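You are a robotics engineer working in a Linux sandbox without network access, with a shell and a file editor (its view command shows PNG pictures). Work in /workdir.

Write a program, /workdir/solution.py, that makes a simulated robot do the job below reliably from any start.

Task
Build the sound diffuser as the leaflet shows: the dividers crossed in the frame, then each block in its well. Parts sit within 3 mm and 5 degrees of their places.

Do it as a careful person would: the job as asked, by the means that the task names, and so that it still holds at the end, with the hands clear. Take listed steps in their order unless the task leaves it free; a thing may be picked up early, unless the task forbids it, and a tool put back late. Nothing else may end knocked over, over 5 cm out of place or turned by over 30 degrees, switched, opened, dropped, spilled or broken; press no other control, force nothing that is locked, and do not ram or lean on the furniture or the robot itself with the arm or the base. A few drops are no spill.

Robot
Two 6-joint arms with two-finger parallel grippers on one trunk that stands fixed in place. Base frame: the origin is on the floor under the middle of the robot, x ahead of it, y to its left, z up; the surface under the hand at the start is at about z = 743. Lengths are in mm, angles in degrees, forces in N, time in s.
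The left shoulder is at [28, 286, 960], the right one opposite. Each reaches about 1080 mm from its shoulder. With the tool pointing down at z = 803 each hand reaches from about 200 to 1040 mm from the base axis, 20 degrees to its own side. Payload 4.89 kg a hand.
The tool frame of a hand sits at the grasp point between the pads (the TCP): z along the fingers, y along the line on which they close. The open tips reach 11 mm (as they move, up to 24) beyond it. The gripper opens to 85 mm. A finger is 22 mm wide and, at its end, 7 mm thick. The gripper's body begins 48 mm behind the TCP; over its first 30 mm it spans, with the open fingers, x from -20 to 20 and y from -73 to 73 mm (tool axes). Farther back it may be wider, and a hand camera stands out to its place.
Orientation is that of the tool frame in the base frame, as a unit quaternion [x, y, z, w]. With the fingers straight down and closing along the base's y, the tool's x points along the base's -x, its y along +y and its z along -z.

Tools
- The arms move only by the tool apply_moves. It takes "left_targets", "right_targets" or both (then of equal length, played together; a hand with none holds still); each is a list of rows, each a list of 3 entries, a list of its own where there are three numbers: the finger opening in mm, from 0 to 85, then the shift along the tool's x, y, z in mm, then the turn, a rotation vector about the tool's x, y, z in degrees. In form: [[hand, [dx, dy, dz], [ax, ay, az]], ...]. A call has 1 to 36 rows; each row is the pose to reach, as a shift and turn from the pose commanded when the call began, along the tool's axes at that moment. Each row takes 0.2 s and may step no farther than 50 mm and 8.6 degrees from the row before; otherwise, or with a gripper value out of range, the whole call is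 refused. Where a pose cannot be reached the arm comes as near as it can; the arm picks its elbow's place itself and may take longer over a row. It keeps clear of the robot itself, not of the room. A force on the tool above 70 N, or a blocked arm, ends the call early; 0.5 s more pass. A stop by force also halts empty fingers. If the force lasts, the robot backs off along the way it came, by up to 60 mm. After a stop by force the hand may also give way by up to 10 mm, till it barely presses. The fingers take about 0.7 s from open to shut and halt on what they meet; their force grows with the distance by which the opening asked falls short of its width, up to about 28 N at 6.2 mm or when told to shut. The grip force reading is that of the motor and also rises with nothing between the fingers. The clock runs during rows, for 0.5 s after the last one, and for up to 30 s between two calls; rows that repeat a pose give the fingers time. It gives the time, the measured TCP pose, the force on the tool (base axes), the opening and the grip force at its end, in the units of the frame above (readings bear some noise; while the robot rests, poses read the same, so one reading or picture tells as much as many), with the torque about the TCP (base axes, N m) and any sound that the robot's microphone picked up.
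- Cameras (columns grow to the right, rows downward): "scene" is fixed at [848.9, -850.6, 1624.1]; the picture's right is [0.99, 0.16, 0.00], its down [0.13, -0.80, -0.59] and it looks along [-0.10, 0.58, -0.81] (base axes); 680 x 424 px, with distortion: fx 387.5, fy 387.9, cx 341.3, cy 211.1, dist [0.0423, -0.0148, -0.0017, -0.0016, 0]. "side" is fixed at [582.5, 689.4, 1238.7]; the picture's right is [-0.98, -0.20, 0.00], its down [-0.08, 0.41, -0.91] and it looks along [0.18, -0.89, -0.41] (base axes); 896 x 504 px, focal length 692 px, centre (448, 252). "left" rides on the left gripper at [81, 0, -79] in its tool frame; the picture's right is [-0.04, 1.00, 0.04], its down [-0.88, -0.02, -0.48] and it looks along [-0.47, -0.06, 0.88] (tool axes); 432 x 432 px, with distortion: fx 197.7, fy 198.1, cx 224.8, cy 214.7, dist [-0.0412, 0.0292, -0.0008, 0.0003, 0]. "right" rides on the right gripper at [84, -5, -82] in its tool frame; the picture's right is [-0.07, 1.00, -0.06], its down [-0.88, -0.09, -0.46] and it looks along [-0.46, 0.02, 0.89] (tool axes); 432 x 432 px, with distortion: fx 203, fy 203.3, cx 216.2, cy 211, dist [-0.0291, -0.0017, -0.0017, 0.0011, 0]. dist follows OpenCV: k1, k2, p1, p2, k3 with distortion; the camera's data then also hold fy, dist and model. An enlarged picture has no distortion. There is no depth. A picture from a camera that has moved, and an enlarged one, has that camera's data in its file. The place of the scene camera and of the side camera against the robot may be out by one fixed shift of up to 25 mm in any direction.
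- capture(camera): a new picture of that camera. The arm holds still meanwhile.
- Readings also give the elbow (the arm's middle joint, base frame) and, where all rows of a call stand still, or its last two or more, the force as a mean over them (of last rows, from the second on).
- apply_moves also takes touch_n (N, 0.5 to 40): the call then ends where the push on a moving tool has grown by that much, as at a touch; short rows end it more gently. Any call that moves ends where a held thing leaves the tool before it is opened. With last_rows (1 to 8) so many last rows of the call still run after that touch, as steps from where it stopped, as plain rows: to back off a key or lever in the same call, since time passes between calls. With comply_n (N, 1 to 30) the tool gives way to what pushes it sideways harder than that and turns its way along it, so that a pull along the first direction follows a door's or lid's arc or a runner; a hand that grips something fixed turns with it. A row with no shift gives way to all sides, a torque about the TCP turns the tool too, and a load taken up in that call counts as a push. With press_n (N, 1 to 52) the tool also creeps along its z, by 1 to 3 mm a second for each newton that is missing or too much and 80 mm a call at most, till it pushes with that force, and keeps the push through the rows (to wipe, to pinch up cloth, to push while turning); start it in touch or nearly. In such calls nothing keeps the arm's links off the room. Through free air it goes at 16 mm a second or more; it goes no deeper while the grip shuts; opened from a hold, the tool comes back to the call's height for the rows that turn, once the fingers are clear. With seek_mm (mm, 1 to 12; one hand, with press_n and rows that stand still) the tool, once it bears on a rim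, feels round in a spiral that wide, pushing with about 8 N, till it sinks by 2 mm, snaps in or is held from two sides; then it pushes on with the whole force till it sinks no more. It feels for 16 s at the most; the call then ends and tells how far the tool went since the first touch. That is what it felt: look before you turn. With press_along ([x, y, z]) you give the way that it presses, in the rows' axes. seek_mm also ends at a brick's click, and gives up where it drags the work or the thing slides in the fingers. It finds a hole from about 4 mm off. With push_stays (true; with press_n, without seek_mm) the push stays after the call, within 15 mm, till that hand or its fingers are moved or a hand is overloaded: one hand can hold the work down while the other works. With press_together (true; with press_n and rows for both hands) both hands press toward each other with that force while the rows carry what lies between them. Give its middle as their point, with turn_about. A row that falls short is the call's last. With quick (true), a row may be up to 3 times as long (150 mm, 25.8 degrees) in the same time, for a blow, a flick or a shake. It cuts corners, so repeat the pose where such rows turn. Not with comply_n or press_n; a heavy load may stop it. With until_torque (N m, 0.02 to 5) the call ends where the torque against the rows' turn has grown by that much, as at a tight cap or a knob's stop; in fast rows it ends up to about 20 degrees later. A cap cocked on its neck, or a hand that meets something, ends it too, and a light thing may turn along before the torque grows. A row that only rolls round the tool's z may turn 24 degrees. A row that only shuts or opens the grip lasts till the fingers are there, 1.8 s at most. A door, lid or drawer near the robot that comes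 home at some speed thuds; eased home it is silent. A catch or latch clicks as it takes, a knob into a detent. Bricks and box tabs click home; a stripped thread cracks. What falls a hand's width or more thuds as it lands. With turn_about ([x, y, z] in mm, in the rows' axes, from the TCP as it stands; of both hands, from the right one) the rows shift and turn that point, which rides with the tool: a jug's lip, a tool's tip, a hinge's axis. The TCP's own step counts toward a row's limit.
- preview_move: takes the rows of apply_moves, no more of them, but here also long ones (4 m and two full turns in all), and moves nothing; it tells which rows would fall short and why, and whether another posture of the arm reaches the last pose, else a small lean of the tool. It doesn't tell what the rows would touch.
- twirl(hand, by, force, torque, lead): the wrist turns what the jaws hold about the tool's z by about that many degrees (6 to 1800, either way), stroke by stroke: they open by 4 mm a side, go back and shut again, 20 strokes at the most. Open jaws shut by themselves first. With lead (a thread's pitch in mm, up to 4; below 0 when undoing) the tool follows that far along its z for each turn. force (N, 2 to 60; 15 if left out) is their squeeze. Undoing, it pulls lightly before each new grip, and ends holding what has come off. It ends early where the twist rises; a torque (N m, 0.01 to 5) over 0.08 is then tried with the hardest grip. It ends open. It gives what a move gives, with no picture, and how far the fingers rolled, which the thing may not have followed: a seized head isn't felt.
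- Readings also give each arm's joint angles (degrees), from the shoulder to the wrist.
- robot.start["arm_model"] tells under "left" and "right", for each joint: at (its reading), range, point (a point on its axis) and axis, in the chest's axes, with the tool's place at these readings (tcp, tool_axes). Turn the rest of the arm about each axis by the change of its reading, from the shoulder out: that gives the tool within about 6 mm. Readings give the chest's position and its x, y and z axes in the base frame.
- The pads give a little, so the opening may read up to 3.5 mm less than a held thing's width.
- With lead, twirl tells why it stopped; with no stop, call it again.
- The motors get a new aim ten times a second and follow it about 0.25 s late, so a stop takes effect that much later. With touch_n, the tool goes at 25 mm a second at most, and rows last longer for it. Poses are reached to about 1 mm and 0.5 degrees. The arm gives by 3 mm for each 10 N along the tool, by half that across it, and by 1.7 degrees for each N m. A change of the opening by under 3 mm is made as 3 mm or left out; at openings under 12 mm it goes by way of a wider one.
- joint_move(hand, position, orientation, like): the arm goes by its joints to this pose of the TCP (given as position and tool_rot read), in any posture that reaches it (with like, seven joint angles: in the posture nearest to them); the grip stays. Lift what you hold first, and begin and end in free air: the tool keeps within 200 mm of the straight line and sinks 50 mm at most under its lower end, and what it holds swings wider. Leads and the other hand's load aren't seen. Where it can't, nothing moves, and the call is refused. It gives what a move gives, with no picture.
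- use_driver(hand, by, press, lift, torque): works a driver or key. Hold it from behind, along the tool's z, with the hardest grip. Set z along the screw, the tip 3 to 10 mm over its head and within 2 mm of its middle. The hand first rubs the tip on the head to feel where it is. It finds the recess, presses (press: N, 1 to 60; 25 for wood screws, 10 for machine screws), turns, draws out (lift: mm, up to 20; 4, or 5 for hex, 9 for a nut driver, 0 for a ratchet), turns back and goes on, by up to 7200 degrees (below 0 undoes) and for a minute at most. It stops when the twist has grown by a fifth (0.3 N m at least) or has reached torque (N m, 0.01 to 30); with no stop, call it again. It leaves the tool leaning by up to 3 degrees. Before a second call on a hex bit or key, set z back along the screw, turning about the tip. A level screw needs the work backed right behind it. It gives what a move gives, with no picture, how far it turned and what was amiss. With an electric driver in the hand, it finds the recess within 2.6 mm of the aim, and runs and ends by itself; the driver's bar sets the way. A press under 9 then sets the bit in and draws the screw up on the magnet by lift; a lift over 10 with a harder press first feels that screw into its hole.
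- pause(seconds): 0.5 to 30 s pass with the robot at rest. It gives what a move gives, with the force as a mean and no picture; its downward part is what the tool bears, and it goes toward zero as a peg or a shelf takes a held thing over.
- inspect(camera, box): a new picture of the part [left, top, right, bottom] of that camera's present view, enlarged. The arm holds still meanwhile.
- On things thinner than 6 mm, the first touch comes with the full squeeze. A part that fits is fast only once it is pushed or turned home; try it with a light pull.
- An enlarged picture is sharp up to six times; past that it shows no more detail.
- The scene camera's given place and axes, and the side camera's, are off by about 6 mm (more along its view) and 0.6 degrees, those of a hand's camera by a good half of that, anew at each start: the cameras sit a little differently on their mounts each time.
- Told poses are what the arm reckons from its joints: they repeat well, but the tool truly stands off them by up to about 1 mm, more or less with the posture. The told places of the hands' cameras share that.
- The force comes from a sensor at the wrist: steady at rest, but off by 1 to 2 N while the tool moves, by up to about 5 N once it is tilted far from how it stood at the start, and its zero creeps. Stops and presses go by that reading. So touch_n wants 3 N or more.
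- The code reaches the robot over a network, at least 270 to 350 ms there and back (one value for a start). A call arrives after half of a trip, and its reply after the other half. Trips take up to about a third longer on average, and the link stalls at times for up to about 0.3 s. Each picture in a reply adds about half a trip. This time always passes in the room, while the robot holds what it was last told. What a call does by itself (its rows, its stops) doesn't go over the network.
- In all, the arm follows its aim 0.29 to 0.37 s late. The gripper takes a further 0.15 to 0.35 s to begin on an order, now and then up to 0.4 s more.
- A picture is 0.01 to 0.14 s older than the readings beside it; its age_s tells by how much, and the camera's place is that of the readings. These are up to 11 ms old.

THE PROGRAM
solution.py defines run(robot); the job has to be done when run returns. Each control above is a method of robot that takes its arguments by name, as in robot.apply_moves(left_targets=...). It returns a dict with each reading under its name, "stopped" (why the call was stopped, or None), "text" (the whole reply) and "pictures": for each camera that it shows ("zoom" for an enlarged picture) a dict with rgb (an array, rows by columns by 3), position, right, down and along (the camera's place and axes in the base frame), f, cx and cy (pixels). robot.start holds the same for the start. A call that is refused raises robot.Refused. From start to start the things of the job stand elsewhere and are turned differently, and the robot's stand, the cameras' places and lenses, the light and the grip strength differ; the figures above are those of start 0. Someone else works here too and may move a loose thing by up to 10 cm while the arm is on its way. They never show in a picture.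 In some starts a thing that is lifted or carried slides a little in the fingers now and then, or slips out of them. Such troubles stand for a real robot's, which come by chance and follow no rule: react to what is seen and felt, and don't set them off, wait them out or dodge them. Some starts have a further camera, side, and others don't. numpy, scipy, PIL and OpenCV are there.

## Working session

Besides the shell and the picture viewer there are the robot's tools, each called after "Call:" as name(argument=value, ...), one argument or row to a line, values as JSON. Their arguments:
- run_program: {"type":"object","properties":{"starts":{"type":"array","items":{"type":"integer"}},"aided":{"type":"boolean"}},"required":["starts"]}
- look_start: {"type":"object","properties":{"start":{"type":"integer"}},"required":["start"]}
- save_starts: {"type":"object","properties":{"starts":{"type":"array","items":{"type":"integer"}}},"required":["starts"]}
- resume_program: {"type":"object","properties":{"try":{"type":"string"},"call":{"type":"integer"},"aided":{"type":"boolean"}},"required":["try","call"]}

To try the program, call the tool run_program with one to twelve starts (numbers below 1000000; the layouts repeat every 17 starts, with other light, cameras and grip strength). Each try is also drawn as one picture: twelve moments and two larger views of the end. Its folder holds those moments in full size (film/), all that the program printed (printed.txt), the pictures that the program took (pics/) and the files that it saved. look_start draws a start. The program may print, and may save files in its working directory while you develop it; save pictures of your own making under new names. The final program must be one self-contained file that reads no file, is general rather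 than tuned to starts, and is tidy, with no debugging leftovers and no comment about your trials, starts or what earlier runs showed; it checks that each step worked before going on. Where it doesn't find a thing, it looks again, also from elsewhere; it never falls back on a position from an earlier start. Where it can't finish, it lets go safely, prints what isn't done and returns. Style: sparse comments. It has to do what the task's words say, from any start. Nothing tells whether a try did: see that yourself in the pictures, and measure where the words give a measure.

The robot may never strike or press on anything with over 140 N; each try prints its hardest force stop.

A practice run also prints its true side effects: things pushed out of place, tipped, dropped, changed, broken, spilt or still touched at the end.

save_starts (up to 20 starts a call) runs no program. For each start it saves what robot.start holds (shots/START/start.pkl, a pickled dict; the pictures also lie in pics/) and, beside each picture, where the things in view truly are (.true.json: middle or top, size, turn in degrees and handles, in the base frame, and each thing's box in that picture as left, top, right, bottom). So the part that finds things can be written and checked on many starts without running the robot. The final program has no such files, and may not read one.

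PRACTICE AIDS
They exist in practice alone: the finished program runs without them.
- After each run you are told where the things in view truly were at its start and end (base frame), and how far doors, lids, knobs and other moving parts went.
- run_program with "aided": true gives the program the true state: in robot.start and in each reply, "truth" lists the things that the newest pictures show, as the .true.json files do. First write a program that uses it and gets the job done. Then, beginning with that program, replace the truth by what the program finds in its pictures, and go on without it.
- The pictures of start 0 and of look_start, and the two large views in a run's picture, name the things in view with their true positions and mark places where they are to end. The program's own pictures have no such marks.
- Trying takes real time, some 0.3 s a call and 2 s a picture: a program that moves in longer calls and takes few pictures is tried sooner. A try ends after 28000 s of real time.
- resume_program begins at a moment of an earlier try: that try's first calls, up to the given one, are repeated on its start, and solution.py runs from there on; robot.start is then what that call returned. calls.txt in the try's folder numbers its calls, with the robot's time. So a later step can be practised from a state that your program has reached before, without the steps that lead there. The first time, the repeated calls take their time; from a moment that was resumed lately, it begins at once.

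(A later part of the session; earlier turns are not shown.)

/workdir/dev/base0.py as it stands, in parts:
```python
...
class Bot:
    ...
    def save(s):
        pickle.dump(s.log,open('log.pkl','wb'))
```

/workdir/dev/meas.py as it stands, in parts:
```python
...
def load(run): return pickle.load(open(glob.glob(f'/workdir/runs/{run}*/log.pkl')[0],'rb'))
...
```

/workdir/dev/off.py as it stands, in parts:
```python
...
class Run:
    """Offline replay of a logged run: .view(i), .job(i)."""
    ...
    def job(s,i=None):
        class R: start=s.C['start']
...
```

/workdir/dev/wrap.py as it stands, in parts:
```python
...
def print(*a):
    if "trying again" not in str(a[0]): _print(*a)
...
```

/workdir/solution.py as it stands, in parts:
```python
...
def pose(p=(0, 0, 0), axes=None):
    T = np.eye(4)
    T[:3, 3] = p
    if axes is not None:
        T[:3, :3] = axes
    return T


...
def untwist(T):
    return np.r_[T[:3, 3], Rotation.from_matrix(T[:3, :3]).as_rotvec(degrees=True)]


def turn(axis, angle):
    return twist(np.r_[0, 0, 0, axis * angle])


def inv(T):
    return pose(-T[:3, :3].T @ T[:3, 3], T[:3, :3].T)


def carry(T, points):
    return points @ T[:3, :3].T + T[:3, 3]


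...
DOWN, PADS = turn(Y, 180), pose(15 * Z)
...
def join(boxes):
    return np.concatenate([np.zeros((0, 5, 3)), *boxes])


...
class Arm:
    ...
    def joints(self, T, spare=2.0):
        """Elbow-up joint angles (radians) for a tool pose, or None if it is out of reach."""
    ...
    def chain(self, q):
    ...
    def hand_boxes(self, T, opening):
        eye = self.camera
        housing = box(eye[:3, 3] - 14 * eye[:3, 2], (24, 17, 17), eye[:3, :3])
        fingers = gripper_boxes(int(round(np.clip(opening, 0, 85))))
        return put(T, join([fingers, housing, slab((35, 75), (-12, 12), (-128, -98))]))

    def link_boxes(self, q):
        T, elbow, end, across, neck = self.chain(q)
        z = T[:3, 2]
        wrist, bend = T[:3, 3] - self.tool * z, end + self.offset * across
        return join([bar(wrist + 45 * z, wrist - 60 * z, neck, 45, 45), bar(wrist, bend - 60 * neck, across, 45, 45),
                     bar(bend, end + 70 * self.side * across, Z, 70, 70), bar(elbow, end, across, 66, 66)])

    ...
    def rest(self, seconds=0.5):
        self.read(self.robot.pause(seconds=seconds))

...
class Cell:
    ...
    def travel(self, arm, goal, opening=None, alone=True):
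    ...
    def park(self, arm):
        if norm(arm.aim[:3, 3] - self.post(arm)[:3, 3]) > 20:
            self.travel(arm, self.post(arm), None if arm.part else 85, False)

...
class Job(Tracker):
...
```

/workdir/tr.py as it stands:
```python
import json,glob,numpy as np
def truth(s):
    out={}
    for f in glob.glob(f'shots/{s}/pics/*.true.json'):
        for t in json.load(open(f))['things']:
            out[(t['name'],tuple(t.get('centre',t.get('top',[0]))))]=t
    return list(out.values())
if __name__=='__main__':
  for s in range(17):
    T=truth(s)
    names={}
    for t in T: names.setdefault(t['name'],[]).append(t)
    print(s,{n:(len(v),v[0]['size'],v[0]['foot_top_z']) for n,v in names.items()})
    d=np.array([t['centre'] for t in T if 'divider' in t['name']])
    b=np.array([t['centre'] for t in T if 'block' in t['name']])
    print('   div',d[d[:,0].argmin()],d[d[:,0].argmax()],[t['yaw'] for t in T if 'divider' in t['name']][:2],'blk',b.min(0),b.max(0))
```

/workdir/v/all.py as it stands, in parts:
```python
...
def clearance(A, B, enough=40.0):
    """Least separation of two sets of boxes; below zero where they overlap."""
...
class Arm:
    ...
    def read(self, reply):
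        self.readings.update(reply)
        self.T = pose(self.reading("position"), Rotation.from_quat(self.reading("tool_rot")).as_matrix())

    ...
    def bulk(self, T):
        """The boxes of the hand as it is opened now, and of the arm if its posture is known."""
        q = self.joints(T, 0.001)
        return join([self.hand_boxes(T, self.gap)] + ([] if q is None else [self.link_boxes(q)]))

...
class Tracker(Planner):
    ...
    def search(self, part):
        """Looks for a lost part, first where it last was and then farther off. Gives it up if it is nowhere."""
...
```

```bash
cd /workdir && grep -n -B4 -A3 -m1 "would meet" runs/012_start7/notes.txt runs/014_start6/notes.txt | cut -c1-250; cat > dev/t20.py <<'E'
exec(open('dev/off.py').read())
import re
Q=[]
for d in sorted(glob.glob('runs/01[2-5]_start*')):
    try: L=pickle.load(open(d+'/log.pkl','rb'))
    except Exception: continue
    for p in L:
        for s in('left','right'): Q.append([s=='right']+list(p['state'][s+'_joint angles']))
Q=np.array(Q,float);np.save('v/Q.npy',Q)
for r in (0,1):
    q=Q[Q[:,0]==r][:,1:]
    print(np.percentile(q,[0,.1,1,50,99,99.9,100],axis=0))
r=Run('015_start3');print(r.L[-1]['state']['right_joint angles'], r.L[213]['state']['right_joint angles'])
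m=r.C['start']['arm_model']['right']
for k,v in m.items(): print(k,v)
E
python3 dev/t20.py; sed -n '286,300p' runs/015_start3/notes.txt | cut -c1-220
```

```text
runs/012_start7/notes.txt-238-1405.0 c521 p243  shut 29.3 44.5 [-5.9 -0.8  5.5] [-0.16  0.    0.02] [-0.17 -1.07 -2.3   0.01  0.05  0.1 ]
runs/012_start7/notes.txt-239-1407.0 c522 p243  lifted None 29.3 [-0.8  1.  -0.1] [-0.15 -0.11 -0.03]
runs/012_start7/notes.txt-240-1407.0 c523 p244  hold1 0.87 [-0.09  0.15  1.37  0.01 -0.73 -0.05] gap 29.3
runs/012_start7/notes.txt-241-1413.3 c525 p245  hold1 0.82 [-0.03 -0.    0.22  0.01  0.21 -0.01] gap 29.3
runs/012_start7/notes.txt:242:1418.1 c526 p245   !! {'right hand out of reach, approached as far as the arm can': 'row 14 (row 14: the arm would meet the other arm; short by 27.0 mm and 0.0 degrees)'}
runs/012_start7/notes.txt-243-1418.1 c526 p245 far off [-13.2  -80.04 -79.14  -0.13  -0.06   0.07] t: 1418.1
runs/012_start7/notes.txt-244-left_position: [595.9, 15.6, 923.1]
runs/012_start7/notes.txt-245-left_tool_rot: [-0.462, 0.8, 0.328, -0.195]
--
runs/014_start6/notes.txt-389-1306.6 c697 p331  locate 0.00c 0.00c
runs/014_start6/notes.txt-390-1306.6 c697 p331  locate 0.30c 0.24c 0.29c 0.29c
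runs/014_start6/notes.txt-391-1306.6 c697 p331  locate 0.34c 0.37c 0.32c 0.39c 0.26c 0.31c 0.35c 0.35c
runs/014_start6/notes.txt-392-1306.6 c697 p331 search medium 16 170 5 0.0 None
runs/014_start6/notes.txt:393:1331.0 c705 p334   !! {'left hand out of reach, approached as far as the arm can': "row 19 (row 19: the arm would meet the robot's body; short by 4.0 mm and 7.0 degrees)"}
runs/014_start6/notes.txt-394-1332.4 c706 p334   !! {'left hand out of reach, approached as far as the arm can': "row 1 (row 1: the arm would meet the robot's body; short by 5.0 mm and 7.0 degrees)"}
runs/014_start6/notes.txt-395-1332.4 c706 p334 far off [-80.12 -82.88   8.46 -15.35 -13.85 -36.5 ] t: 1332.4
runs/014_start6/notes.txt-396-left_position: [171.5, 264.2, 875.4]
[[ -45.5   -26.3     0.      1.1    18.4    21.6  -149.3 ]
 [ -45.5   -26.3     0.      1.2    46.3    37.49 -123.71]
 [ -45.5   -26.3     0.      1.2    76.56   54.   -110.8 ]
 [   1.7   -21.3     0.    123.3   110.8    81.9   -28.7 ]
 [  32.54   81.2     0.    129.6   148.81   94.2   109.9 ]
 [  41.8    81.2     0.    129.94  209.    128.88  119.7 ]
 [  76.1    82.3     0.    144.4   256.6   147.8   150.1 ]]
[[ -45.6   -28.6     0.      1.1    19.2    26.   -170.3 ]
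 [ -44.    -25.7     0.      5.9    42.58   40.   -153.6 ]
 [ -43.9   -25.5     0.     13.16   79.9    55.7  -109.9 ]
 [   1.1    17.45    0.    106.    117.1    82.    -31.4 ]
 [  33.3    75.7     0.    130.8   161.64  105.3    81.97]
 [  40.9    83.01    0.    136.7   212.61  125.67  131.  ]
 [  47.3    87.8     0.    151.9   265.7   135.5   155.8 ]]
[-11.2, -17.7, 0.0, 124.3, 106.6, 90.1, -61.6] [-11.2, -17.7, 0.0, 124.3, 106.6, 90.1, -61.6]
at [-28.84, -5.53, 0.0, 115.73, 110.23, 89.99, -28.87]
range [[-170.0, 170.0], [-95.0, 112.0], [0.0, 0.0], [2.0, 164.0], [-66.0, 273.0], [-170.0, 170.0], [-175.0, 175.0]]
point [[60.0, -420.0, 0.0], [126.6, -299.1, 0.0], [126.6, -299.1, 0.0], [27.5, -394.1, 423.0], [349.7, -571.6, 287.7], [411.0, -460.3, 287.7], [498.7, -508.6, 187.7]]
axis [[0.0, 0.0, 1.0], [0.4824, 0.8759, 0.0], [0.0, 0.0, 0.0], [0.4824, 0.8759, 0.0], [-0.4824, -0.8759, 0.0], [-0.8759, 0.4824, -0.0005], [0.0005, 0.0, -1.0]]
slides [False, False, False, False, False, False, False]
tcp [498.7, -508.6, 45.7]
tool_axes [[-1.0, -0.0005, -0.0005], [-0.0005, 1.0, 0.0], [0.0005, 0.0, -1.0]]
 877.0 c476 p213 TROUBLE the right arm was stopped on its way: out of reach
 880.9 c479 p213   !! {'right hand out of reach, approached as far as the arm can': "row 1 (row 1: the arm would meet the robot's body; short by 9.0 mm and 0.0 degrees)"}
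 882.3 c480 p213   !! {'right hand out of reach, approached as far as the arm can': "row 1 (row 1: the arm would meet the robot's body; short by 22.0 mm and 0.0 degrees)"}
 882.3 c480 p213 TROUBLE the right arm was stopped on its way: out of reach
 886.3 c483 p213   !! {'right hand out of reach, approached as far as the arm can': "row 1 (row 1: the arm would meet the robot's body; short by 9.0 mm and 0.0 degrees)"}
 887.8 c484 p213   !! {'right hand out of reach, approached as far as the arm can': "row 1 (row 1: the arm would meet the robot's body; short by 22.0 mm and 0.0 degrees)"}
 887.8 c484 p213 TROUBLE the right arm was stopped on its way: out of reach
 891.7 c487 p213   !! {'right hand out of reach, approached as far as the arm can': "row 1 (row 1: the arm would meet the robot's body; short by 9.0 mm and 0.0 degrees)"}
 893.2 c488 p213   !! {'right hand out of reach, approached as far as the arm can': "row 1 (row 1: the arm would meet the robot's body; short by 22.0 mm and 0.0 degrees)"}
 893.2 c488 p213 TROUBLE the right arm was stopped on its way: out of reach
 897.2 c491 p213   !! {'right hand out of reach, approached as far as the arm can': "row 1 (row 1: the arm would meet the robot's body; short by 9.0 mm and 0.0 degrees)"}
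 898.7 c492 p213   !! {'right hand out of reach, approached as far as the arm can': "row 1 (row 1: the arm would meet the robot's body; short by 22.0 mm and 0.0 degrees)"}
 898.7 c492 p213 TROUBLE the right arm was stopped on its way: out of reach
 902.6 c495 p213   !! {'right hand out of reach, approached as far as the arm can': "row 1 (row 1: the arm would meet the robot's body; short by 9.0 mm and 0.0 degrees)"}
 904.1 c496 p213   !! {'right hand out of reach, approached as far as the arm can': "row 1 (row 1: the arm would meet the robot's body; short by 22.0 mm and 0.0 degrees)"}
```

View /workdir/runs/015_start3/film.png

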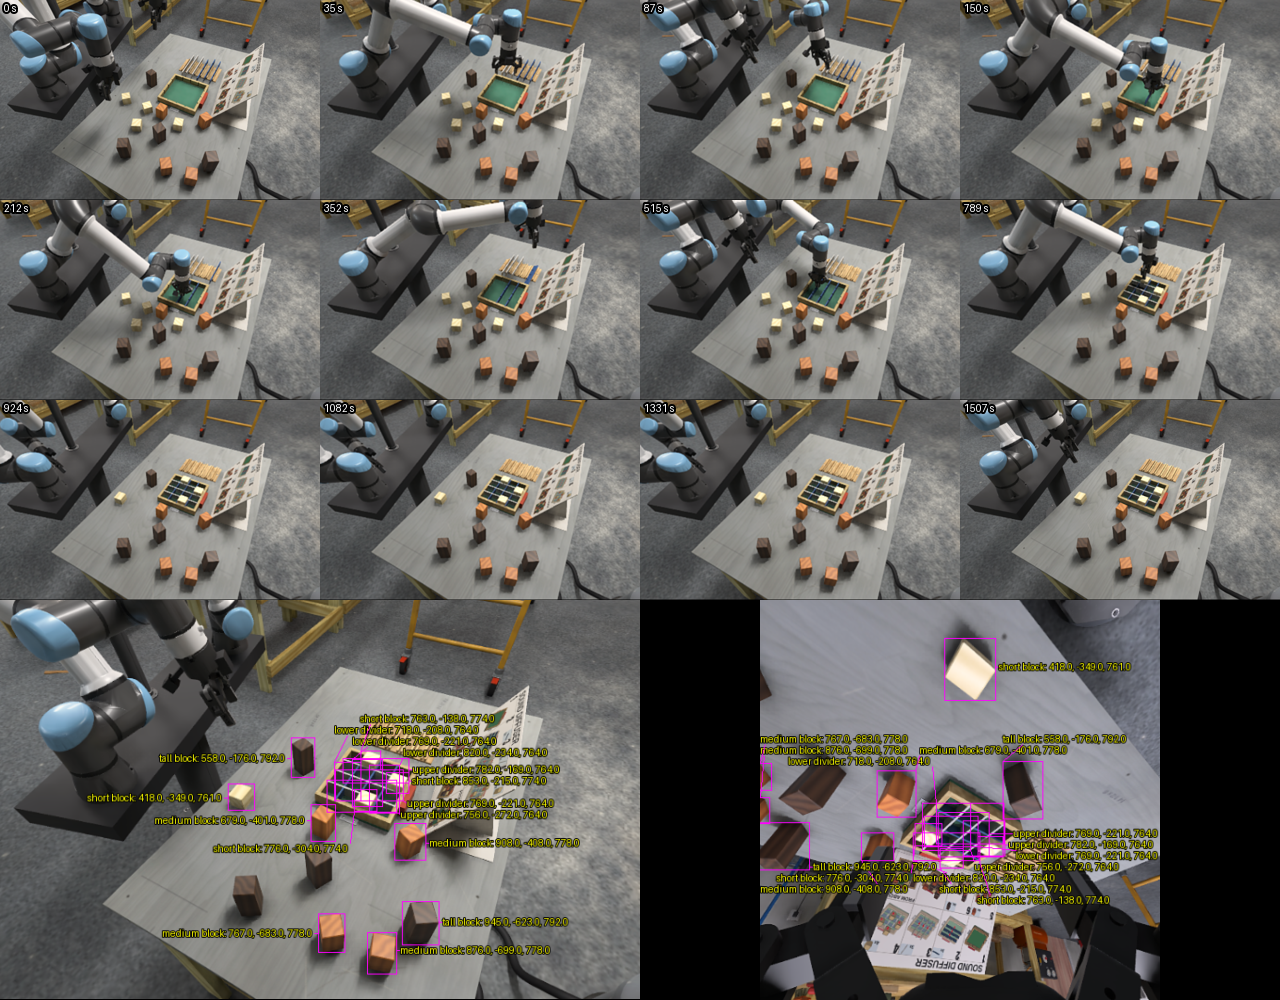

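```bash
cd /workdir && sed -n '80,110p' runs/015_start9/notes.txt | cut -c1-200; cat > dev/t21.py <<'E'
exec(open('dev/off.py').read())
r=Run('015_start9')
for i in (71,72,73,74):
    c=r.job(i);L,R=c.arms
    A,B=L.bulk(L.T),R.bulk(R.T)
    M=np.array([[clearance(A[a:a+1],B[b:b+1],200) for b in range(len(B))] for a in range(len(A))])
    o=np.dstack(np.unravel_index(np.argsort(M,None),M.shape))[0][:6]
    print(i,L.T[:3,3],R.T[:3,3],L.gap,R.gap,[(a,b,round(M[a,b])) for a,b in o], r.L[i]['state']['left_joint angles'], r.L[i]['state']['right_joint angles'])
E
python3 dev/t21.py; sed -n 1,80p dev/fuzz.py
```

```text
 337.9 c168 p69  down [-0.1   0.19 -0.03  0.24 -0.21 -0.09] [ 0.5  0.  -0.1] [  5.3  41.8   0.   86.  124.1  99.2  91.8]
 341.3 c170 p69  shut 30.9 22.2 [0.8 0.2 0.1] [-0.06  0.08  0.  ] [-0.12  0.19 -0.13 -0.02  0.18 -0.08]
 343.3 c171 p69  lifted 30.9 [ 0.2 -0.7 -0.6] [ 0.09  0.03 -0.02]
 343.3 c172 p70  hold1 0.96 [-0.04  0.23 -0.08 -0.   -0.29  0.1 ] gap 30.9
 347.3 c174 p71  hold1 0.98 [-0.04  0.02  0.14 -0.    0.07 -0.01] gap 30.9
 352.1 c175 p71   !! {'left hand out of reach, approached as far as the arm can': 'row 15 (row 15: the arm would meet the other arm; short by 8.0 mm and 0.0 degrees)'}
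 352.1 c175 p71 TROUBLE the left arm was stopped on its way: out of reach
 354.8 c178 p72  hold1 0.96 [-0.03  0.01  0.09 -0.    0.01 -0.02] gap 30.9
 362.1 c181 p73  hold1 0.97 [-0.01  0.02  0.02 -0.   -0.01 -0.01] gap 30.9
 367.1 c182 p73   !! {'left hand out of reach, approached as far as the arm can': 'row 16 (row 16: the arm would meet the other arm; short by 18.0 mm and 0.0 degrees)'}
 367.1 c182 p73 TROUBLE the left arm was stopped on its way: out of reach
 369.8 c185 p74  hold1 0.96 [-0.01  0.    0.01 -0.   -0.04 -0.02] gap 30.9
 376.9 c188 p75  hold1 0.95 [-0.01 -0.01  0.04 -0.   -0.01 -0.02] gap 30.9
 381.7 c189 p75   !! {'left hand out of reach, approached as far as the arm can': 'row 15 (row 15: the arm would meet the other arm; short by 11.0 mm and 0.0 degrees)'}
 381.7 c189 p75 TROUBLE the left arm was stopped on its way: out of reach
 384.4 c192 p76  hold1 0.95 [-0.02  0.    0.05 -0.    0.03 -0.01] gap 30.9
 391.6 c195 p77  hold1 0.95 [ 0.02  0.01 -0.03  0.   -0.03  0.  ] gap 30.9
 396.7 c196 p77   !! {'left hand out of reach, approached as far as the arm can': 'row 16 (row 16: the arm would meet the other arm; short by 18.0 mm and 0.0 degrees)'}
 396.7 c196 p77 TROUBLE the left arm was stopped on its way: out of reach
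 399.4 c199 p78  hold1 0.96 [ 0.01  0.   -0.01  0.   -0.   -0.01] gap 30.9
 416.3 c201 p78  set down [ 1.  -1.1 -0.5] 133.38
71 [ 449.7  419.6 1060.4] [597.17 -15.81 936.63] 85.2 30.9 [(np.int64(0), np.int64(0), 200), (np.int64(0), np.int64(1), 200), (np.int64(0), np.int64(2), 200), (np.int64(0), np.int64(3), 200), (np.int64(0), np.int64(4), 200), (np.int64(0), np.int64(5), 200)] [-44.1, -22.3, 0.0, 123.7, 89.4, 55.3, -110.5] [26.3, 60.2, 0.0, 28.7, 43.9, 92.4, 87.4]
72 [ 514.3    7.9 1067.6] [597.17 -16.1  936.72] 30.0 30.9 [(np.int64(7), np.int64(6), 50), (np.int64(8), np.int64(6), 56), (np.int64(3), np.int64(6), 61), (np.int64(4), np.int64(6), 68), (np.int64(2), np.int64(16), 69), (np.int64(8), np.int64(15), 69)] [43.6, 12.3, 0.0, 105.8, 145.7, 128.0, -30.2] [26.3, 60.2, 0.0, 28.8, 44.0, 92.4, 87.4]
73 [ 450.5  419.7 1060.4] [598.45 -18.43 928.24] 84.9 30.9 [(np.int64(0), np.int64(0), 200), (np.int64(0), np.int64(1), 200), (np.int64(0), np.int64(2), 200), (np.int64(0), np.int64(3), 200), (np.int64(0), np.int64(4), 200), (np.int64(0), np.int64(5), 200)] [-43.9, -22.3, 0.0, 123.7, 89.8, 55.5, -110.1] [22.1, 60.2, 0.0, 31.1, 43.3, 81.6, 70.3]
74 [ 524.2   -7.  1087.8] [598.34 -18.54 928.25] 29.7 30.9 [(np.int64(13), np.int64(16), 42), (np.int64(2), np.int64(16), 63), (np.int64(1), np.int64(16), 67), (np.int64(7), np.int64(6), 69), (np.int64(3), np.int64(6), 69), (np.int64(8), np.int64(6), 71)] [45.6, 18.2, 0.0, 89.1, 115.1, 133.7, -29.8] [22.1, 60.1, 0.0, 31.1, 43.4, 81.7, 70.3]
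"""Kinematic fuzzer: whole job logic with vision stubbed."""
exec(open('/workdir/dev/off.py').read())
import traceback,os
NOTES=[]
def note(*a): NOTES.append(' '.join(str(round(x,2)) if isinstance(x,float) else str(x) for x in a))
_print=print
print=lambda *a:None
def states():
    f='/workdir/v/states.pkl'
    if os.path.exists(f): return pickle.load(open(f,'rb'))
    S=[]
    for d in sorted(glob.glob('/workdir/runs/01[34]_*')):
        r=Run(d.split('/')[-1]);i=next(i for i,p in enumerate(r.L) if p['job']['surveyed'])
        J=r.L[i]['job'];fin=r.C['parts']
        S.append((d.split('/')[-1],r.C['start'],J))
    pickle.dump(S,open(f,'wb'));return S
class Refused(Exception): pass
class Fake:
    Refused=Refused
    def __init__(s,start,rng): s.start,s.rng=start,rng;s.cmd={};s.gap={};s.held={};s.calls=0;s.true={};s.drops=0;s.hits=[];s.t=0
    def reply(s,stopped=None,text=''):
        r=dict(stopped=stopped,text=text)
        for n,T in s.cmd.items():
            r[n+'_position']=T[:3,3];r[n+'_tool_rot']=Rotation.from_matrix(T[:3,:3]).as_quat();r[n+'_finger_gap']=s.gap[n]
        return r
    def pause(s,seconds): return s.reply()
    def solid(s,skip):
        return join([s.job.fixtures()]+[put(T,p.block) for p,T in s.true.items() if p not in skip and not any(h and h[0] is p for h in s.held.values())])
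    def land(s,p,T0,height):
        c,rng=s.job,s.rng;O=s.solid([p])
        for _ in range(300):
            if height<35 and p.kind in DIVIDERS and abs(T0[2,2])>.99: return s.home[p]
            sp=4 if height<35 else 45
            xy=T0[:2,3]+rng.normal(0,sp+_*.3,2);up=rng.random()<(.9 if height<35 else .4) and p.kind in BLOCKS
            R=turn(Z,rng.uniform(0,360))@(np.eye(4) if up else turn(X,rng.choice([90,-90])))
            if height<35 and abs(T0[2,2])>.99 and up: R=turn(Z,heading(T0[:,0])+rng.normal(0,5))
            h=abs(R[2,:3])@p.half
            T=pose((*xy,c.table+h))@R
            if clearance(put(T,p.block),O[1:])>0: return T
            q=carry(inv(c.frame),T[:3,3])
            if abs(q[:2]).max()<OUTER*c.scale and (p.kind in BLOCKS or p.kind=='upper'):
                T=pose((*xy,c.frame[2,3]+h+.01))@R
                if clearance(put(T,p.block),O[1:])>-.1: return T
            if len(c.rack) and inside(pose((*xy,c.table+1))[None,:3,3],c.rack,0)[0]:
                T=pose((*xy,c.table+h+14))@R
                if clearance(put(T,p.block),O[1:])>0: return T
        return s.home[p]
    def apply_moves(s,touch_n=None,**k):
        (key,rows),=k.items();n=key.split('_')[0];c=s.job;arm=c.arms[n=='right'];T0=prev=s.cmd[n];rng=s.rng;s.calls+=1
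        if len(rows)>36: raise Refused('rows')
        for op,d,w in rows:
            T=T0@twist(np.r_[d,w]);x=untwist(inv(prev)@T);prev=T
            if norm(x[:3])>50 or norm(x[3:])>8.6 or not 0<=op<=85: s.hits.append('REFUSED %s %s'%(x,op));raise Refused('step')
        for i,(op,d,w) in enumerate(rows):
            T=T0@twist(np.r_[d,w]);s.t+=.2
            if arm.joints(T,0.0001) is None:
                note('OUT OF REACH',traceback.extract_stack()[-4].name,traceback.extract_stack()[-5].name);return s.reply(None,'out of reach')
            moved=norm(untwist(inv(s.cmd[n])@T));s.cmd[n]=T;h=s.held.get(n)
            if h and op>0:
                s.held[n]=h=None
            if not h:
                if op==0 and s.gap[n]>0:
                    tips=carry(T,np.array([[x,0,z] for x in (-9,0,9) for z in (tip_reach(s.gap[n])-3,tip_reach(max(s.gap[n]-14,5))-1,tip_reach(s.gap[n])-8,5)]))
                    for p,P in s.true.items():
                        if inside(tips,put(P,p.block),1.).any() and p is c.current and traceback.extract_stack()[-3].name=='grip':
                            H=inv(T)@P
                            if p.kind in DIVIDERS and .6<abs(H[1,1])<.9999 and s.grasp is not None: H=s.grasp.hold
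                            s.held[n]=h=[p,H];s.gap[n]=p.width(H);s.home[p]=P
                            s.fate=rng.choice(['no','slide','early','late'],p=FATES) if s.drops<MAXDROP and not s.held.get(c.other(arm).name) else 'no';s.when=rng.uniform(15,30) if s.fate=='early' else rng.uniform(30,450);s.way=0
                if not h: s.gap[n]=op
            if h:
                p=h[0];s.true[p]=T@h[1];s.way+=moved
                if s.fate!='no' and s.way>s.when and touch_n is None:
                    f,s.fate=s.fate,'no'
                    if f=='slide': h[1]=PADS@twist([rng.normal(0,1),0,rng.uniform(0,6),0,rng.normal(0,2.5),0])@inv(PADS)@h[1]
                    else:
                        s.held[n]=None;s.gap[n]=0;s.drops+=1;s.true[p]=s.land(p,s.true[p],s.way)
                        note('DROP',f,p.kind,untwist(inv(c.ground)@s.true[p])[:3],'up %.1f'%s.true[p][2,2])
                        return s.reply('the held thing left the tool')
            if moved>0 and touch_n is None and (i%2==0):
```

View /workdir/start0/pics/000_side.png

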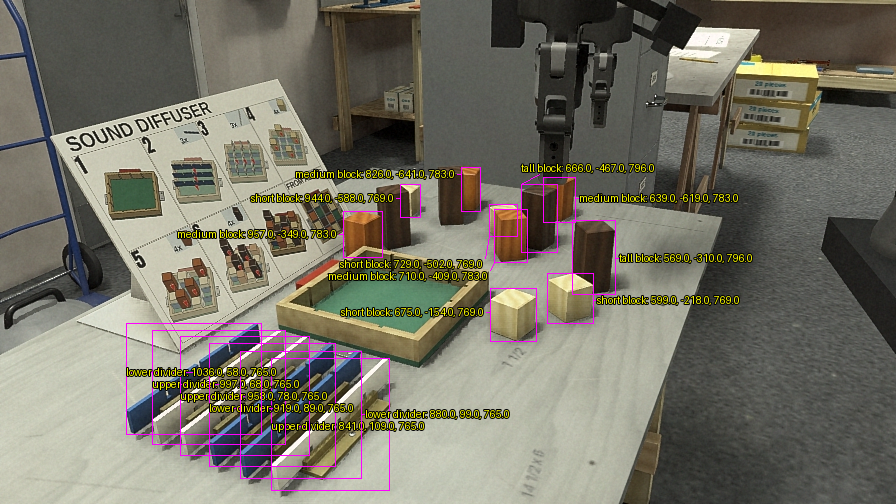

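```bash
cd /workdir && cat > dev/probe.py <<'E'

def run(robot):
    import pickle, time
    job = Job(robot); L, R = job.arms; rng = np.random.default_rng(0); out = []
    job.surveyed = False
    for a in job.arms: job.park(a)
    def prev(arm, poses, op, tag):
        rows = []
        for T in poses:
            x = untwist(inv(arm.aim) @ T); rows.append([op, x[:3].tolist(), x[3:].tolist()])
        try: r = robot.preview_move(**{arm.name + "_targets": rows})
        except robot.Refused as e: r = dict(text="REFUSED " + str(e))
        out.append(dict(tag=tag, arm=arm.name, poses=poses, op=op, text=r["text"], keys={k: v for k, v in r.items() if k not in ("pictures", "text")}, other=job.other(arm).T, ogap=job.other(arm).gap))
    def rand_pose(p, maxtilt=72):
        return pose(p) @ turn(Z, rng.uniform(0, 360)) @ turn(Y, rng.uniform(0, maxtilt)) @ turn(Z, rng.uniform(0, 360)) @ DOWN
    for arm, N in ((R, 330), (L, 170)):
        n = 0
        while n < N:
            T = rand_pose((rng.uniform(200, 620), arm.side * rng.uniform(-250, 750), rng.uniform(770, 1150)))
            b = arm.joints(T)
            if b is None or (np.degrees(b[2]) < 120 and rng.random() < .6): continue
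            a = arm.joints(arm.aim); n += 1
            prev(arm, [arm.chain(a + u * (b - a))[0] for u in np.linspace(0, 1, 31)[1:] ** .6], 60, "self")
    k = 0
    while k < 10:
        G = rand_pose((rng.uniform(540, 700), 0, rng.uniform(990, 1060)), 90)
        if R.joints(G, 20) is None or G[1, 2] < 0.1: continue
        try: job.travel(R, G, 30 if k % 2 else 5)
        except Trouble as e: print(e); continue
        R.rest(1.5); k += 1; n = 0
        other = R.bulk(R.T)
        for _ in range(4000):
            if n >= 30: break
            T = rand_pose(carry(R.T, np.array([rng.uniform(-120, 120), rng.uniform(-90, 90), rng.uniform(-120, 40)])), 90)
            b = L.joints(T, 10)
            if b is None: continue
            a = L.joints(L.aim); us = np.linspace(0, 1, 200)
            cl = np.array([clearance(join([L.hand_boxes(L.chain(a + u * (b - a))[0], 30), L.link_boxes(a + u * (b - a))]), other, 200) for u in us[::4]])
            if cl.min() > -5: continue
            i0, i1 = us[::4][np.argmax(cl < 70)], us[::4][np.argmax(cl < -5)] + .04
            uu = np.r_[np.linspace(0, i0, 8)[1:-1], np.linspace(i0, i1, 26)]; n += 1
            prev(L, [L.chain(a + u * (b - a))[0] for u in uu], 30, "other")
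    pickle.dump(dict(out=out, start={k: v for k, v in robot.start.items() if k not in ("scene", "left", "right", "side")}), open("probe.pkl", "wb"))
    print(len(out)); print(out[0]["text"][:500]); print(out[-1]["text"][:700]); print(out[-1]["keys"])
def note(*a): pass
E
cat src/*.py dev/probe.py > solution.py; grep -n "^TRIMS\|^COLS\|^SC\b" src/*.py
```

```text
src/40_find.py:274:SC, COLS, TRIMS = [], [], []  #dbg
```

Call:
run_program(
  starts=[0],
  aided=true,
)

```text
start 0: the program ran to its end; ended at 396 s after 825 calls; force stops 0; side effects: none; picture: runs/016_start0/film.png
truly, at the start (base frame, mm): upper divider middle [841.0, 109.0, 765.0], turned -105.0 degrees; upper divider middle [997.0, 68.0, 765.0], turned 75.0 degrees; upper divider middle [958.0, 78.0, 765.0], turned -105.0 degrees; lower divider middle [919.0, 89.0, 765.0], turned -105.0 degrees; lower divider middle [880.0, 99.0, 765.0], turned 75.0 degrees; lower divider middle [1036.0, 58.0, 765.0], turned -105.0 degrees; short block middle [729.0, -502.0, 769.0], turned 31.0 degrees; short block middle [675.0, -154.0, 769.0], turned 152.0 degrees; short block middle [599.0, -218.0, 769.0], turned 130.0 degrees; short block middle [944.0, -588.0, 769.0], turned 171.0 degrees; medium block middle [639.0, -619.0, 783.0], turned 64.0 degrees; medium block middle [957.0, -349.0, 783.0], turned -20.0 degrees; medium block middle [710.0, -409.0, 783.0], turned -68.0 degrees; medium block middle [826.0, -641.0, 783.0], turned 176.0 degrees; tall block middle [569.0, -310.0, 796.0], turned -65.0 degrees; tall block middle [666.0, -467.0, 796.0], turned -115.0 degrees
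truly, at the end (base frame, mm): upper divider middle [841.0, 109.0, 765.0], turned -105.0 degrees; upper divider middle [997.0, 68.0, 765.0], turned 75.0 degrees; upper divider middle [958.0, 78.0, 765.0], turned -105.0 degrees; lower divider middle [919.0, 89.0, 765.0], turned -105.0 degrees; lower divider middle [880.0, 99.0, 765.0], turned 75.0 degrees; lower divider middle [1036.0, 58.0, 765.0], turned -105.0 degrees; short block middle [729.0, -502.0, 769.0], turned 31.0 degrees; short block middle [675.0, -154.0, 769.0], turned 152.0 degrees; short block middle [599.0, -218.0, 769.0], turned 130.0 degrees; short block middle [944.0, -588.0, 769.0], turned 171.0 degrees; medium block middle [639.0, -619.0, 783.0], turned 64.0 degrees; medium block middle [957.0, -349.0, 783.0], turned -20.0 degrees; medium block middle [710.0, -409.0, 783.0], turned -68.0 degrees; medium block middle [826.0, -641.0, 783.0], turned 176.0 degrees; tall block middle [569.0, -310.0, 796.0], turned -65.0 degrees; tall block middle [666.0, -467.0, 796.0], turned -115.0 degrees
800
every row is in reach
every row is in reach
{'stopped': None, 'every row is in reach': '', 'truth': [{'name': 'upper divider', 'centre': [841.0, 109.0, 765.0], 'size': [212.0, 5.0, 32.0], 'yaw': -105.0, 'tilt': 0, 'foot_top_z': [749.0, 781.0]}, {'name': 'upper divider', 'centre': [997.0, 68.0, 765.0], 'size': [212.0, 5.0, 32.0], 'yaw': 75.0, 'tilt': 0, 'foot_top_z': [749.0, 781.0]}, {'name': 'upper divider', 'centre': [958.0, 78.0, 765.0], 'size': [212.0, 5.0, 32.0], 'yaw': -105.0, 'tilt': 0, 'foot_top_z': [749.0, 781.0]}, {'name': 'lower divider', 'centre': [919.0, 89.0, 765.0], 'size': [212.0, 5.0, 32.0], 'yaw': -105.0, 'tilt': 0, 'foot_top_z': [749.0, 781.0]}, {'name': 'lower divider', 'centre': [880.0, 99.0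, 765.0], 'size': [212.0, 5.0, 32.0], 'yaw': 75.0, 'tilt': 0, 'foot_top_z': [749.0, 781.0]}, {'name': 'lower divider', 'centre': [1036.0, 58.0, 765.0], 'size': [212.0, 5.0, 32.0], 'yaw': -105.0, 'tilt': 0, 'foot_top_z': [749.0, 781.0]}, {'name': 'short block', 'centre': [729.0, -502.0, 769.0], 'size': [45.0, 45.0, 53.0], 'yaw': 31.0, 'tilt': 0, 'foot_top_z': [743.0, 796.0]}, {'name': 'short block', 'centre': [675.0, -154.0, 769.0], 'size': [45.0, 45.0, 53.0], 'yaw': 152.0, 'tilt': 0, 'foot_top_z': [743.0, 796.0]}, {'name': 'short block', 'centre': [599.0, -218.0, 769.0], 'size': [45.0, 45.0, 53.0], 'yaw': 130.0, 'tilt': 0, 'foot_top_z': [743.0, 796.0]}, {'name': 'short block', 'centre': [944.0, -588.0, 769.0], 'size': [45.0, 45.0, 53.0], 'yaw': 171.0, 'tilt': 0, 'foot_top_z': [743.0, 796.0]}, {'name': 'medium block', 'centre': [639.0, -619.0, 783.0], 'size': [45.0, 45.0, 80.0], 'yaw': 64.0, 'tilt': 0, 'foot_top_z': [743.0, 823.0]}, {'name': 'medium block', 'centre': [957.0, -349.0, 783.0], 'size': [45.0, 45.0, 80.0], 'yaw': -20.0, 'tilt': 0, 'foot_top_z': [743.0, 823.0]}, {'name': 'medium block', 'centre': [710.0, -409.0, 783.0], 'size': [45.0, 45.0, 80.0], 'yaw': -68.0, 'tilt': 0, 'foot_top_z': [743.0, 823.0]}, {'name': 'medium block', 'centre': [826.0, -641.0, 783.0], 'size': [45.0, 45.0, 80.0], 'yaw': 176.0, 'tilt': 0, 'foot_top_z': [743.0, 823.0]}, {'name': 'tall block', 'centre': [569.0, -310.0, 796.0], 'size': [45.0, 45.0, 106.0], 'yaw': -65.0, 'tilt': 0, 'foot_top_z': [743.0, 849.0]}, {'name': 'tall block', 'centre': [666.0, -467.0, 796.0], 'size': [45.0, 45.0, 106.0], 'yaw': -115.0, 'tilt': 0, 'foot_top_z': [743.0, 849.0]}]}
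```

```bash
cd /workdir && cat > dev/t22.py <<'E'
exec(open('dev/off.py').read())
import re,collections
D=pickle.load(open('runs/016_start0/probe.pkl','rb'))
class R: start=D['start']
c=Job(R);O=D['out']
cnt=collections.Counter((o['tag'],re.sub(r'[0-9.]+','#',o['text'])[:130]) for o in O)
for k,v in cnt.most_common(25): print(v,k)
for t in('self','other'):
    print([o['text'][:600] for o in O if o['tag']==t and 'every' not in o['text']][:2])
E
python3 dev/t22.py
```

```text
444 ('self', 'every row is in reach')
270 ('other', 'every row is in reach')
7 ('other', 'left hand would fall short: row #, # (row #: the arm would meet the other arm; short by # mm and # degrees; no clear posture reach')
5 ('self', 'left hand would fall short: row #, #, #, # (row #: joint # at its end (# is at the shoulder); short by # mm and # degrees; another')
5 ('other', 'left hand would fall short: row #, #, #, #, # (row #: the arm would meet the other arm; short by # mm and # degrees; no clear post')
5 ('other', 'left hand would fall short: row # (row #: the arm would meet the other arm; short by # mm and # degrees; no clear posture reaches ')
4 ('self', 'right hand would fall short: row #, #, #, #, #, #, #, # (row #: joint # at its end (# is at the shoulder); short by # mm and # deg')
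3 ('self', "right hand would fall short: row #, #, # (row #: the arm would meet the robot's body; short by # mm and # degrees; no clear postur")
3 ('self', 'right hand would fall short: row #, #, #, #, #, #, # (row #: joint # at its end (# is at the shoulder); short by # mm and # degree')
3 ('self', 'right hand would fall short: row #, #, #, #, #, #, #, #, # (row #: joint # at its end (# is at the shoulder); short by # mm and # ')
3 ('other', 'left hand would fall short: row # (row #: the arm would meet the other arm; short by # mm and # degrees; another posture of the ar')
3 ('other', 'left hand would fall short: row #, #, # (row #: the arm would meet the other arm; short by # mm and # degrees; no clear posture re')
2 ('self', 'right hand would fall short: row #, # (row #: joint # at its end (# is at the shoulder); short by # mm and # degrees; another post')
2 ('self', "right hand would fall short: row #, #, #, #, # (row #: the arm would meet the robot's body; short by # mm and # degrees; no clear ")
2 ('self', "right hand would fall short: row #, #, #, #, #, #, # (row #: the arm would meet the robot's body; short by # mm and # degrees; no ")
2 ('self', 'right hand would fall short: row #, #, #, # (row #: joint # at its end (# is at the shoulder); short by # mm and # degrees; anothe')
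2 ('self', 'right hand would fall short: row # (row #: joint # at its end (# is at the shoulder); short by # mm and # degrees; another posture')
2 ('self', 'right hand would fall short: row #, #, #, #, # (row #: joint # at its end (# is at the shoulder); short by # mm and # degrees; ano')
2 ('self', 'left hand would fall short: row #, #, #, #, #, #, #, #, # (row #: joint # at its end (# is at the shoulder); short by # mm and # d')
2 ('self', 'left hand would fall short: row #, #, #, #, #, #, #, # (row #: joint # at its end (# is at the shoulder); short by # mm and # degr')
1 ('self', 'right hand would fall short: row #, #, #, # (row #: the arm would meet the other arm; short by # mm and # degrees; no clear postur')
1 ('self', 'right hand would fall short: row #, # (row #: the arm would meet the other arm; short by # mm and # degrees; no clear posture reac')
1 ('self', "right hand would fall short: row # (row #: the arm would meet the robot's body; short by # mm and # degrees; another posture of th")
1 ('self', 'right hand would fall short: row #, #, #, #, #, #, #, #, #, #, #, #, # (row #: joint # at its end (# is at the shoulder); short by')
1 ('self', "right hand would fall short: row #, #, #, #, #, # (row #: the arm would meet the robot's body; short by # mm and # degrees; anothe")
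['right hand would fall short: row 29, 30 (row 29: joint 6 at its end (1 is at the shoulder); short by 6.0 mm and 77.0 degrees; another posture of the arm reaches the last pose)', "right hand would fall short: row 26, 27, 28, 29, 30 (row 26: the arm would meet the robot's body; short by 5.0 mm and 5.0 degrees; no clear posture reaches the last pose from here; it does with the tool turned by [6.0, 5.0, -13.0] degrees about the base axes)"]
["left hand would fall short: row 31, 32 (row 31: the arm would meet the robot's body; short by 4.0 mm and 1.0 degrees; no clear posture reaches the last pose from here; it does with the tool turned by [5.0, -13.0, -5.0] degrees about the base axes)", 'left hand would fall short: row 27, 28, 29, 30, 31, 32 (row 27: joint 6 at its end (1 is at the shoulder); short by 3.0 mm and 36.0 degrees; another posture of the arm reaches the last pose)']
```

```bash
cd /workdir && cat >> dev/t22.py <<'E'
print()
def first(o):
    m=re.search(r'\(row (\d+): ([^;]*); short by ([0-9.]+) mm and ([0-9.]+)',o['text'])
    return None if not m else (int(m[1])-1,m[2][:28],float(m[3]),float(m[4]))
rows=[]
for o in O:
    f=first(o);a=c.arms[o['arm']=='right']
    if f:
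        T=o['poses'][f[0]];q=a.joints(T,0.001)
        if q is None: print('none',f);continue
        A=join([a.hand_boxes(T,o['op']),a.link_boxes(q)]);b=c.other(a);B=join([b.hand_boxes(o['other'],o['ogap']),b.link_boxes(b.joints(o['other']))])
        M=np.array([[clearance(A[i:i+1],B[j:j+1],200) for j in range(len(B))] for i in range(len(A))])
        rows.append((f[1][-12:]+f[1][:8],o['arm'][0],np.degrees(q).round().astype(int),T[:3,3].round().astype(int),f[2:],round(M.min()),[int(x) for x in np.unravel_index(M.argmin(),M.shape)]))
for r in sorted(rows,key=lambda r:r[0]): print(*r)
E
python3 dev/t22.py | sed -n '29,200p'
```

```text
et the otherthe arm  r [  66   35   96   35  -32 -103] [256  42 825] (13.0, 2.0) 158 [13, 11]
et the otherthe arm  r [ 74  21  80  55 -44   0] [ 219    5 1100] (8.0, 2.0) 100 [13, 16]
et the otherthe arm  l [ -59   48   36   31    2 -112] [ 297 -219 1023] (22.0, 4.0) -57 [13, 14]
et the otherthe arm  l [-61  41  42  53  12 -46] [ 244  -93 1110] (13.0, 2.0) -46 [13, 14]
et the otherthe arm  l [-73  43  70  17  41   7] [ 284 -233  915] (24.0, 2.0) 58 [15, 14]
et the otherthe arm  l [-31  31  68  51  23  81] [ 468  135 1042] (3.0, 1.0) -18 [13, 6]
et the otherthe arm  l [ -26   31   86  -47   37 -118] [ 763   88 1085] (5.0, 1.0) -34 [13, 13]
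et the otherthe arm  l [  -4   29  106  -75  -57 -141] [ 667   36 1121] (4.0, 250.0) -2 [8, 1]
et the otherthe arm  l [-21  22  64  14   4 117] [ 568   99 1122] (3.0, 1.0) -17 [11, 1]
et the otherthe arm  l [-24  16  78   3  -9  23] [ 532   19 1096] (5.0, 0.0) -5 [6, 14]
et the otherthe arm  l [ -23   13  123  -75   -9 -156] [ 566   19 1126] (4.0, 267.0) -3 [7, 2]
et the otherthe arm  l [-28  26  69  36  35 -88] [ 537  169 1092] (4.0, 1.0) -34 [13, 14]
et the otherthe arm  l [-27  25  55  -1  -2   6] [ 595   -6 1170] (6.0, 0.0) -18 [2, 13]
et the otherthe arm  l [-19  21  65  -6  -4  -8] [ 642   55 1152] (9.0, 0.0) -6 [6, 1]
et the otherthe arm  l [-19  21  68  -4 -11 -73] [ 622   36 1137] (4.0, 1.0) -21 [2, 13]
et the otherthe arm  l [-24  25  71  -5  18 -79] [ 664   82 1078] (5.0, 1.0) -35 [13, 13]
et the otherthe arm  l [-24  20  85  21  45  93] [ 585  230 1067] (6.0, 1.0) -30 [13, 1]
et the otherthe arm  l [-26  27  55  21  11  28] [ 556   87 1133] (4.0, 0.0) -38 [13, 13]
et the otherthe arm  l [-29  38  45  -6   5  31] [ 679  -55 1115] (4.0, 0.0) -20 [11, 1]
et the otherthe arm  l [ -33   28   66   -2   16 -116] [ 612  -15 1081] (5.0, 1.0) -35 [2, 1]
et the otherthe arm  l [-30  32  65  33  37  31] [ 578  133 1059] (6.0, 1.0) -39 [13, 13]
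et the otherthe arm  l [-31  27  67  40  33  83] [ 515  147 1090] (5.0, 1.0) -45 [13, 13]
et the otherthe arm  l [-39  22  62  16  24 -88] [ 490   21 1150] (6.0, 1.0) -9 [1, 14]
et the otherthe arm  l [-23  31  76  21  44  86] [ 645  202 1008] (6.0, 1.0) -43 [13, 11]
et the otherthe arm  l [-31  22  83  27  47 -38] [ 559  175 1060] (3.0, 1.0) -34 [13, 13]
et the otherthe arm  l [ -10   15  104  -46  -34 -162] [ 666   35 1114] (4.0, 277.0) -16 [2, 11]
et the otherthe arm  l [-20  14  82 -14   9  92] [ 639  110 1118] (4.0, 1.0) -30 [11, 1]
et the otherthe arm  l [-22  40  40  31  27 -54] [ 639  159 1117] (4.0, 1.0) -41 [14, 13]
et the otherthe arm  l [-21  25  62   6   9  72] [ 626   99 1120] (4.0, 0.0) -35 [11, 1]
et the otherthe arm  l [-21  23  65   3   4  47] [ 617   74 1118] (8.0, 0.0) -15 [6, 1]
et the otherthe arm  l [-16   7  86  -3 -28  53] [ 522   29 1155] (3.0, 0.0) -3 [6, 1]
et the robotthe arm  r [-13   0 140 -24 -59 -75] [ 427 -580 1011] (5.0, 5.0) 200 [0, 0]
et the robotthe arm  r [ 72 -13 127  -9 -61 -89] [ 254  -84 1115] (7.0, 2.0) 200 [0, 0]
et the robotthe arm  r [ 43  15 116 -32 -57 -66] [ 518  -87 1057] (9.0, 2.0) 200 [0, 0]
et the robotthe arm  r [ 61   5 138  49 -52  89] [ 220 -253  897] (2.0, 185.0) 200 [0, 0]
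et the robotthe arm  r [  33   60  136  -63   25 -120] [354  47 786] (15.0, 2.0) 200 [0, 0]
et the robotthe arm  r [ 74  27 144   3 -61 -17] [ 233 -107  831] (12.0, 3.0) 200 [0, 0]
et the robotthe arm  r [ 31  32  88  38 -59 117] [ 583 -191  961] (9.0, 3.0) 200 [0, 0]
et the robotthe arm  r [-12 -21 135 -20 -58 -66] [ 381 -562 1111] (7.0, 4.0) 200 [0, 0]
et the robotthe arm  r [ 74  54 101 -49 -53  81] [311 222 841] (6.0, 1.0) 200 [0, 0]
et the robotthe arm  r [-49  27 143   4 -58 106] [ 239 -734  819] (4.0, 1.0) 200 [0, 0]
et the robotthe arm  r [ 57  56 108 -63 -30 114] [421 168 813] (20.0, 3.0) 200 [0, 0]
et the robotthe arm  l [ 42  -7 124  48  12 142] [256 483 972] (3.0, 223.0) 200 [0, 0]
et the robotthe arm  l [ -35   18  126   55   44 -114] [308 292 866] (2.0, 178.0) 200 [0, 0]
et the robotthe arm  l [-49  47 140 -63  14 112] [342 -20 843] (9.0, 2.0) 200 [0, 0]
et the robotthe arm  l [ -35   38   97  -57   59 -126] [ 674   80 1028] (4.0, 1.0) -16 [10, 6]
nd (1 is at joint 6  r [ 66  42  55  40 -28 100] [298 149 995] (6.0, 77.0) -7 [13, 14]
nd (1 is at joint 6  r [ 34  65  38  61  -6 140] [498  12 846] (3.0, 55.0) 200 [0, 0]
nd (1 is at joint 6  r [ -31    0  128    0    0 -149] [ 480 -516  898] (2.0, 37.0) 200 [0, 0]
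nd (1 is at joint 6  r [ -52  -16  137  -18   28 -135] [ 490 -566  995] (2.0, 43.0) 200 [0, 0]
nd (1 is at joint 6  r [ 58  26 145 -13 -36 127] [273 -95 785] (3.0, 47.0) 200 [0, 0]
nd (1 is at joint 6  r [ 47  36  62  29 -37 124] [ 497   35 1034] (6.0, 51.0) 72 [13, 6]
nd (1 is at joint 6  r [ 39 -11 129 -24  -5 145] [ 344  -47 1012] (2.0, 37.0) 200 [0, 0]
nd (1 is at joint 6  r [ 48   9 127 -10 -16 134] [327 -18 887] (3.0, 48.0) 200 [0, 0]
nd (1 is at joint 6  r [ 47   3 124 -38 -27 145] [ 421   -5 1040] (3.0, 35.0) 200 [0, 0]
nd (1 is at joint 6  r [ 49  44  61  41  16 137] [297 162 919] (4.0, 59.0) 37 [13, 6]
nd (1 is at joint 6  r [  3  14  86  70 -13 168] [ 361 -326 1125] (1.0, 23.0) 200 [0, 0]
nd (1 is at joint 6  r [ -29   21  119   32   22 -145] [ 492 -401  810] (2.0, 43.0) 200 [0, 0]
nd (1 is at joint 6  r [ 49  16 119  -8 -18 134] [364  12 879] (3.0, 48.0) 200 [0, 0]
nd (1 is at joint 6  r [ 50   4 121   9  -8 131] [248 -39 910] (4.0, 57.0) 200 [0, 0]
nd (1 is at joint 6  r [ -35    4  129    2  -55 -153] [ 363 -706  978] (2.0, 23.0) 200 [0, 0]
nd (1 is at joint 6  r [ 45  25  98  -4   0 137] [413 114 900] (5.0, 49.0) 174 [6, 6]
nd (1 is at joint 6  r [ 31  -2 127 -55  22 144] [ 414   53 1115] (2.0, 33.0) 200 [0, 0]
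nd (1 is at joint 6  r [ 43  12 106 -43 -13 145] [ 496   94 1080] (3.0, 38.0) 197 [6, 6]
nd (1 is at joint 6  r [ -61   -3   96   35   -8 -123] [ 298 -643 1112] (4.0, 78.0) 200 [0, 0]
nd (1 is at joint 6  r [ 36  38 121 -54  -3 152] [524  60 863] (2.0, 30.0) 200 [0, 0]
nd (1 is at joint 6  r [ -49   -2  127   -7  -14 -134] [ 403 -696  939] (3.0, 51.0) 200 [0, 0]
nd (1 is at joint 6  r [-76 -13 107  23  10 -99] [ 301 -663 1086] (4.0, 93.0) 200 [0, 0]
nd (1 is at joint 6  l [ 47  11 103  55 -12 122] [ 400  518 1003] (1.0, 76.0) 200 [0, 0]
nd (1 is at joint 6  l [ -15    7   92   43   15 -157] [ 384  260 1077] (2.0, 34.0) 200 [0, 0]
nd (1 is at joint 6  l [ 42   4 138  15 -15 137] [421 479 822] (3.0, 51.0) 200 [0, 0]
nd (1 is at joint 6  l [ 33  12 114  53 -35 127] [468 364 945] (2.0, 57.0) 200 [0, 0]
nd (1 is at joint 6  l [ 52  -8 133  17  -7 126] [368 551 899] (2.0, 66.0) 200 [0, 0]
nd (1 is at joint 6  l [ -74   20  122  -18   40 -115] [233 -93 906] (4.0, 59.0) 200 [0, 0]
nd (1 is at joint 6  l [ -52   24  110  -64   13 -141] [ 433 -191 1063] (5.0, 44.0) 110 [8, 10]
nd (1 is at joint 6  l [  -6   34   93   39   43 -155] [580 399 883] (2.0, 26.0) 200 [0, 0]
nd (1 is at joint 6  l [ 18  18 110  20 -39 150] [594 294 911] (1.0, 30.0) 200 [0, 0]
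nd (1 is at joint 6  l [ -42   -3  122    7   48 -134] [ 392  189 1023] (2.0, 37.0) 200 [0, 0]
nd (1 is at joint 6  l [ 66 -23 131  -2  -2 116] [315 653 996] (2.0, 72.0) 200 [0, 0]
nd (1 is at joint 6  l [  -3   31   78   57   39 -150] [ 547  411 1008] (2.0, 34.0) 200 [0, 0]
nd (1 is at joint 6  l [ 51  -8 122  10 -20 126] [455 565 981] (2.0, 59.0) 200 [0, 0]
nd (1 is at joint 6  l [ 54  27  92  47  -8 121] [448 666 913] (3.0, 74.0) 200 [0, 0]
nd (1 is at joint 6  l [ -44   26   81   46   14 -130] [335  47 995] (5.0, 62.0) 144 [13, 10]
nd (1 is at joint 6  l [ -29   21   69    6    7 -150] [ 548   28 1109] (3.0, 36.0) -4 [13, 14]
nd (1 is at joint 6  l [ -28   26   72    0    2 -153] [ 593  -12 1048] (2.0, 33.0) -11 [4, 3]
nd (1 is at joint 6  l [ -3  31  74  51 -54 148] [ 593   65 1053] (2.0, 26.0) 5 [10, 6]
```

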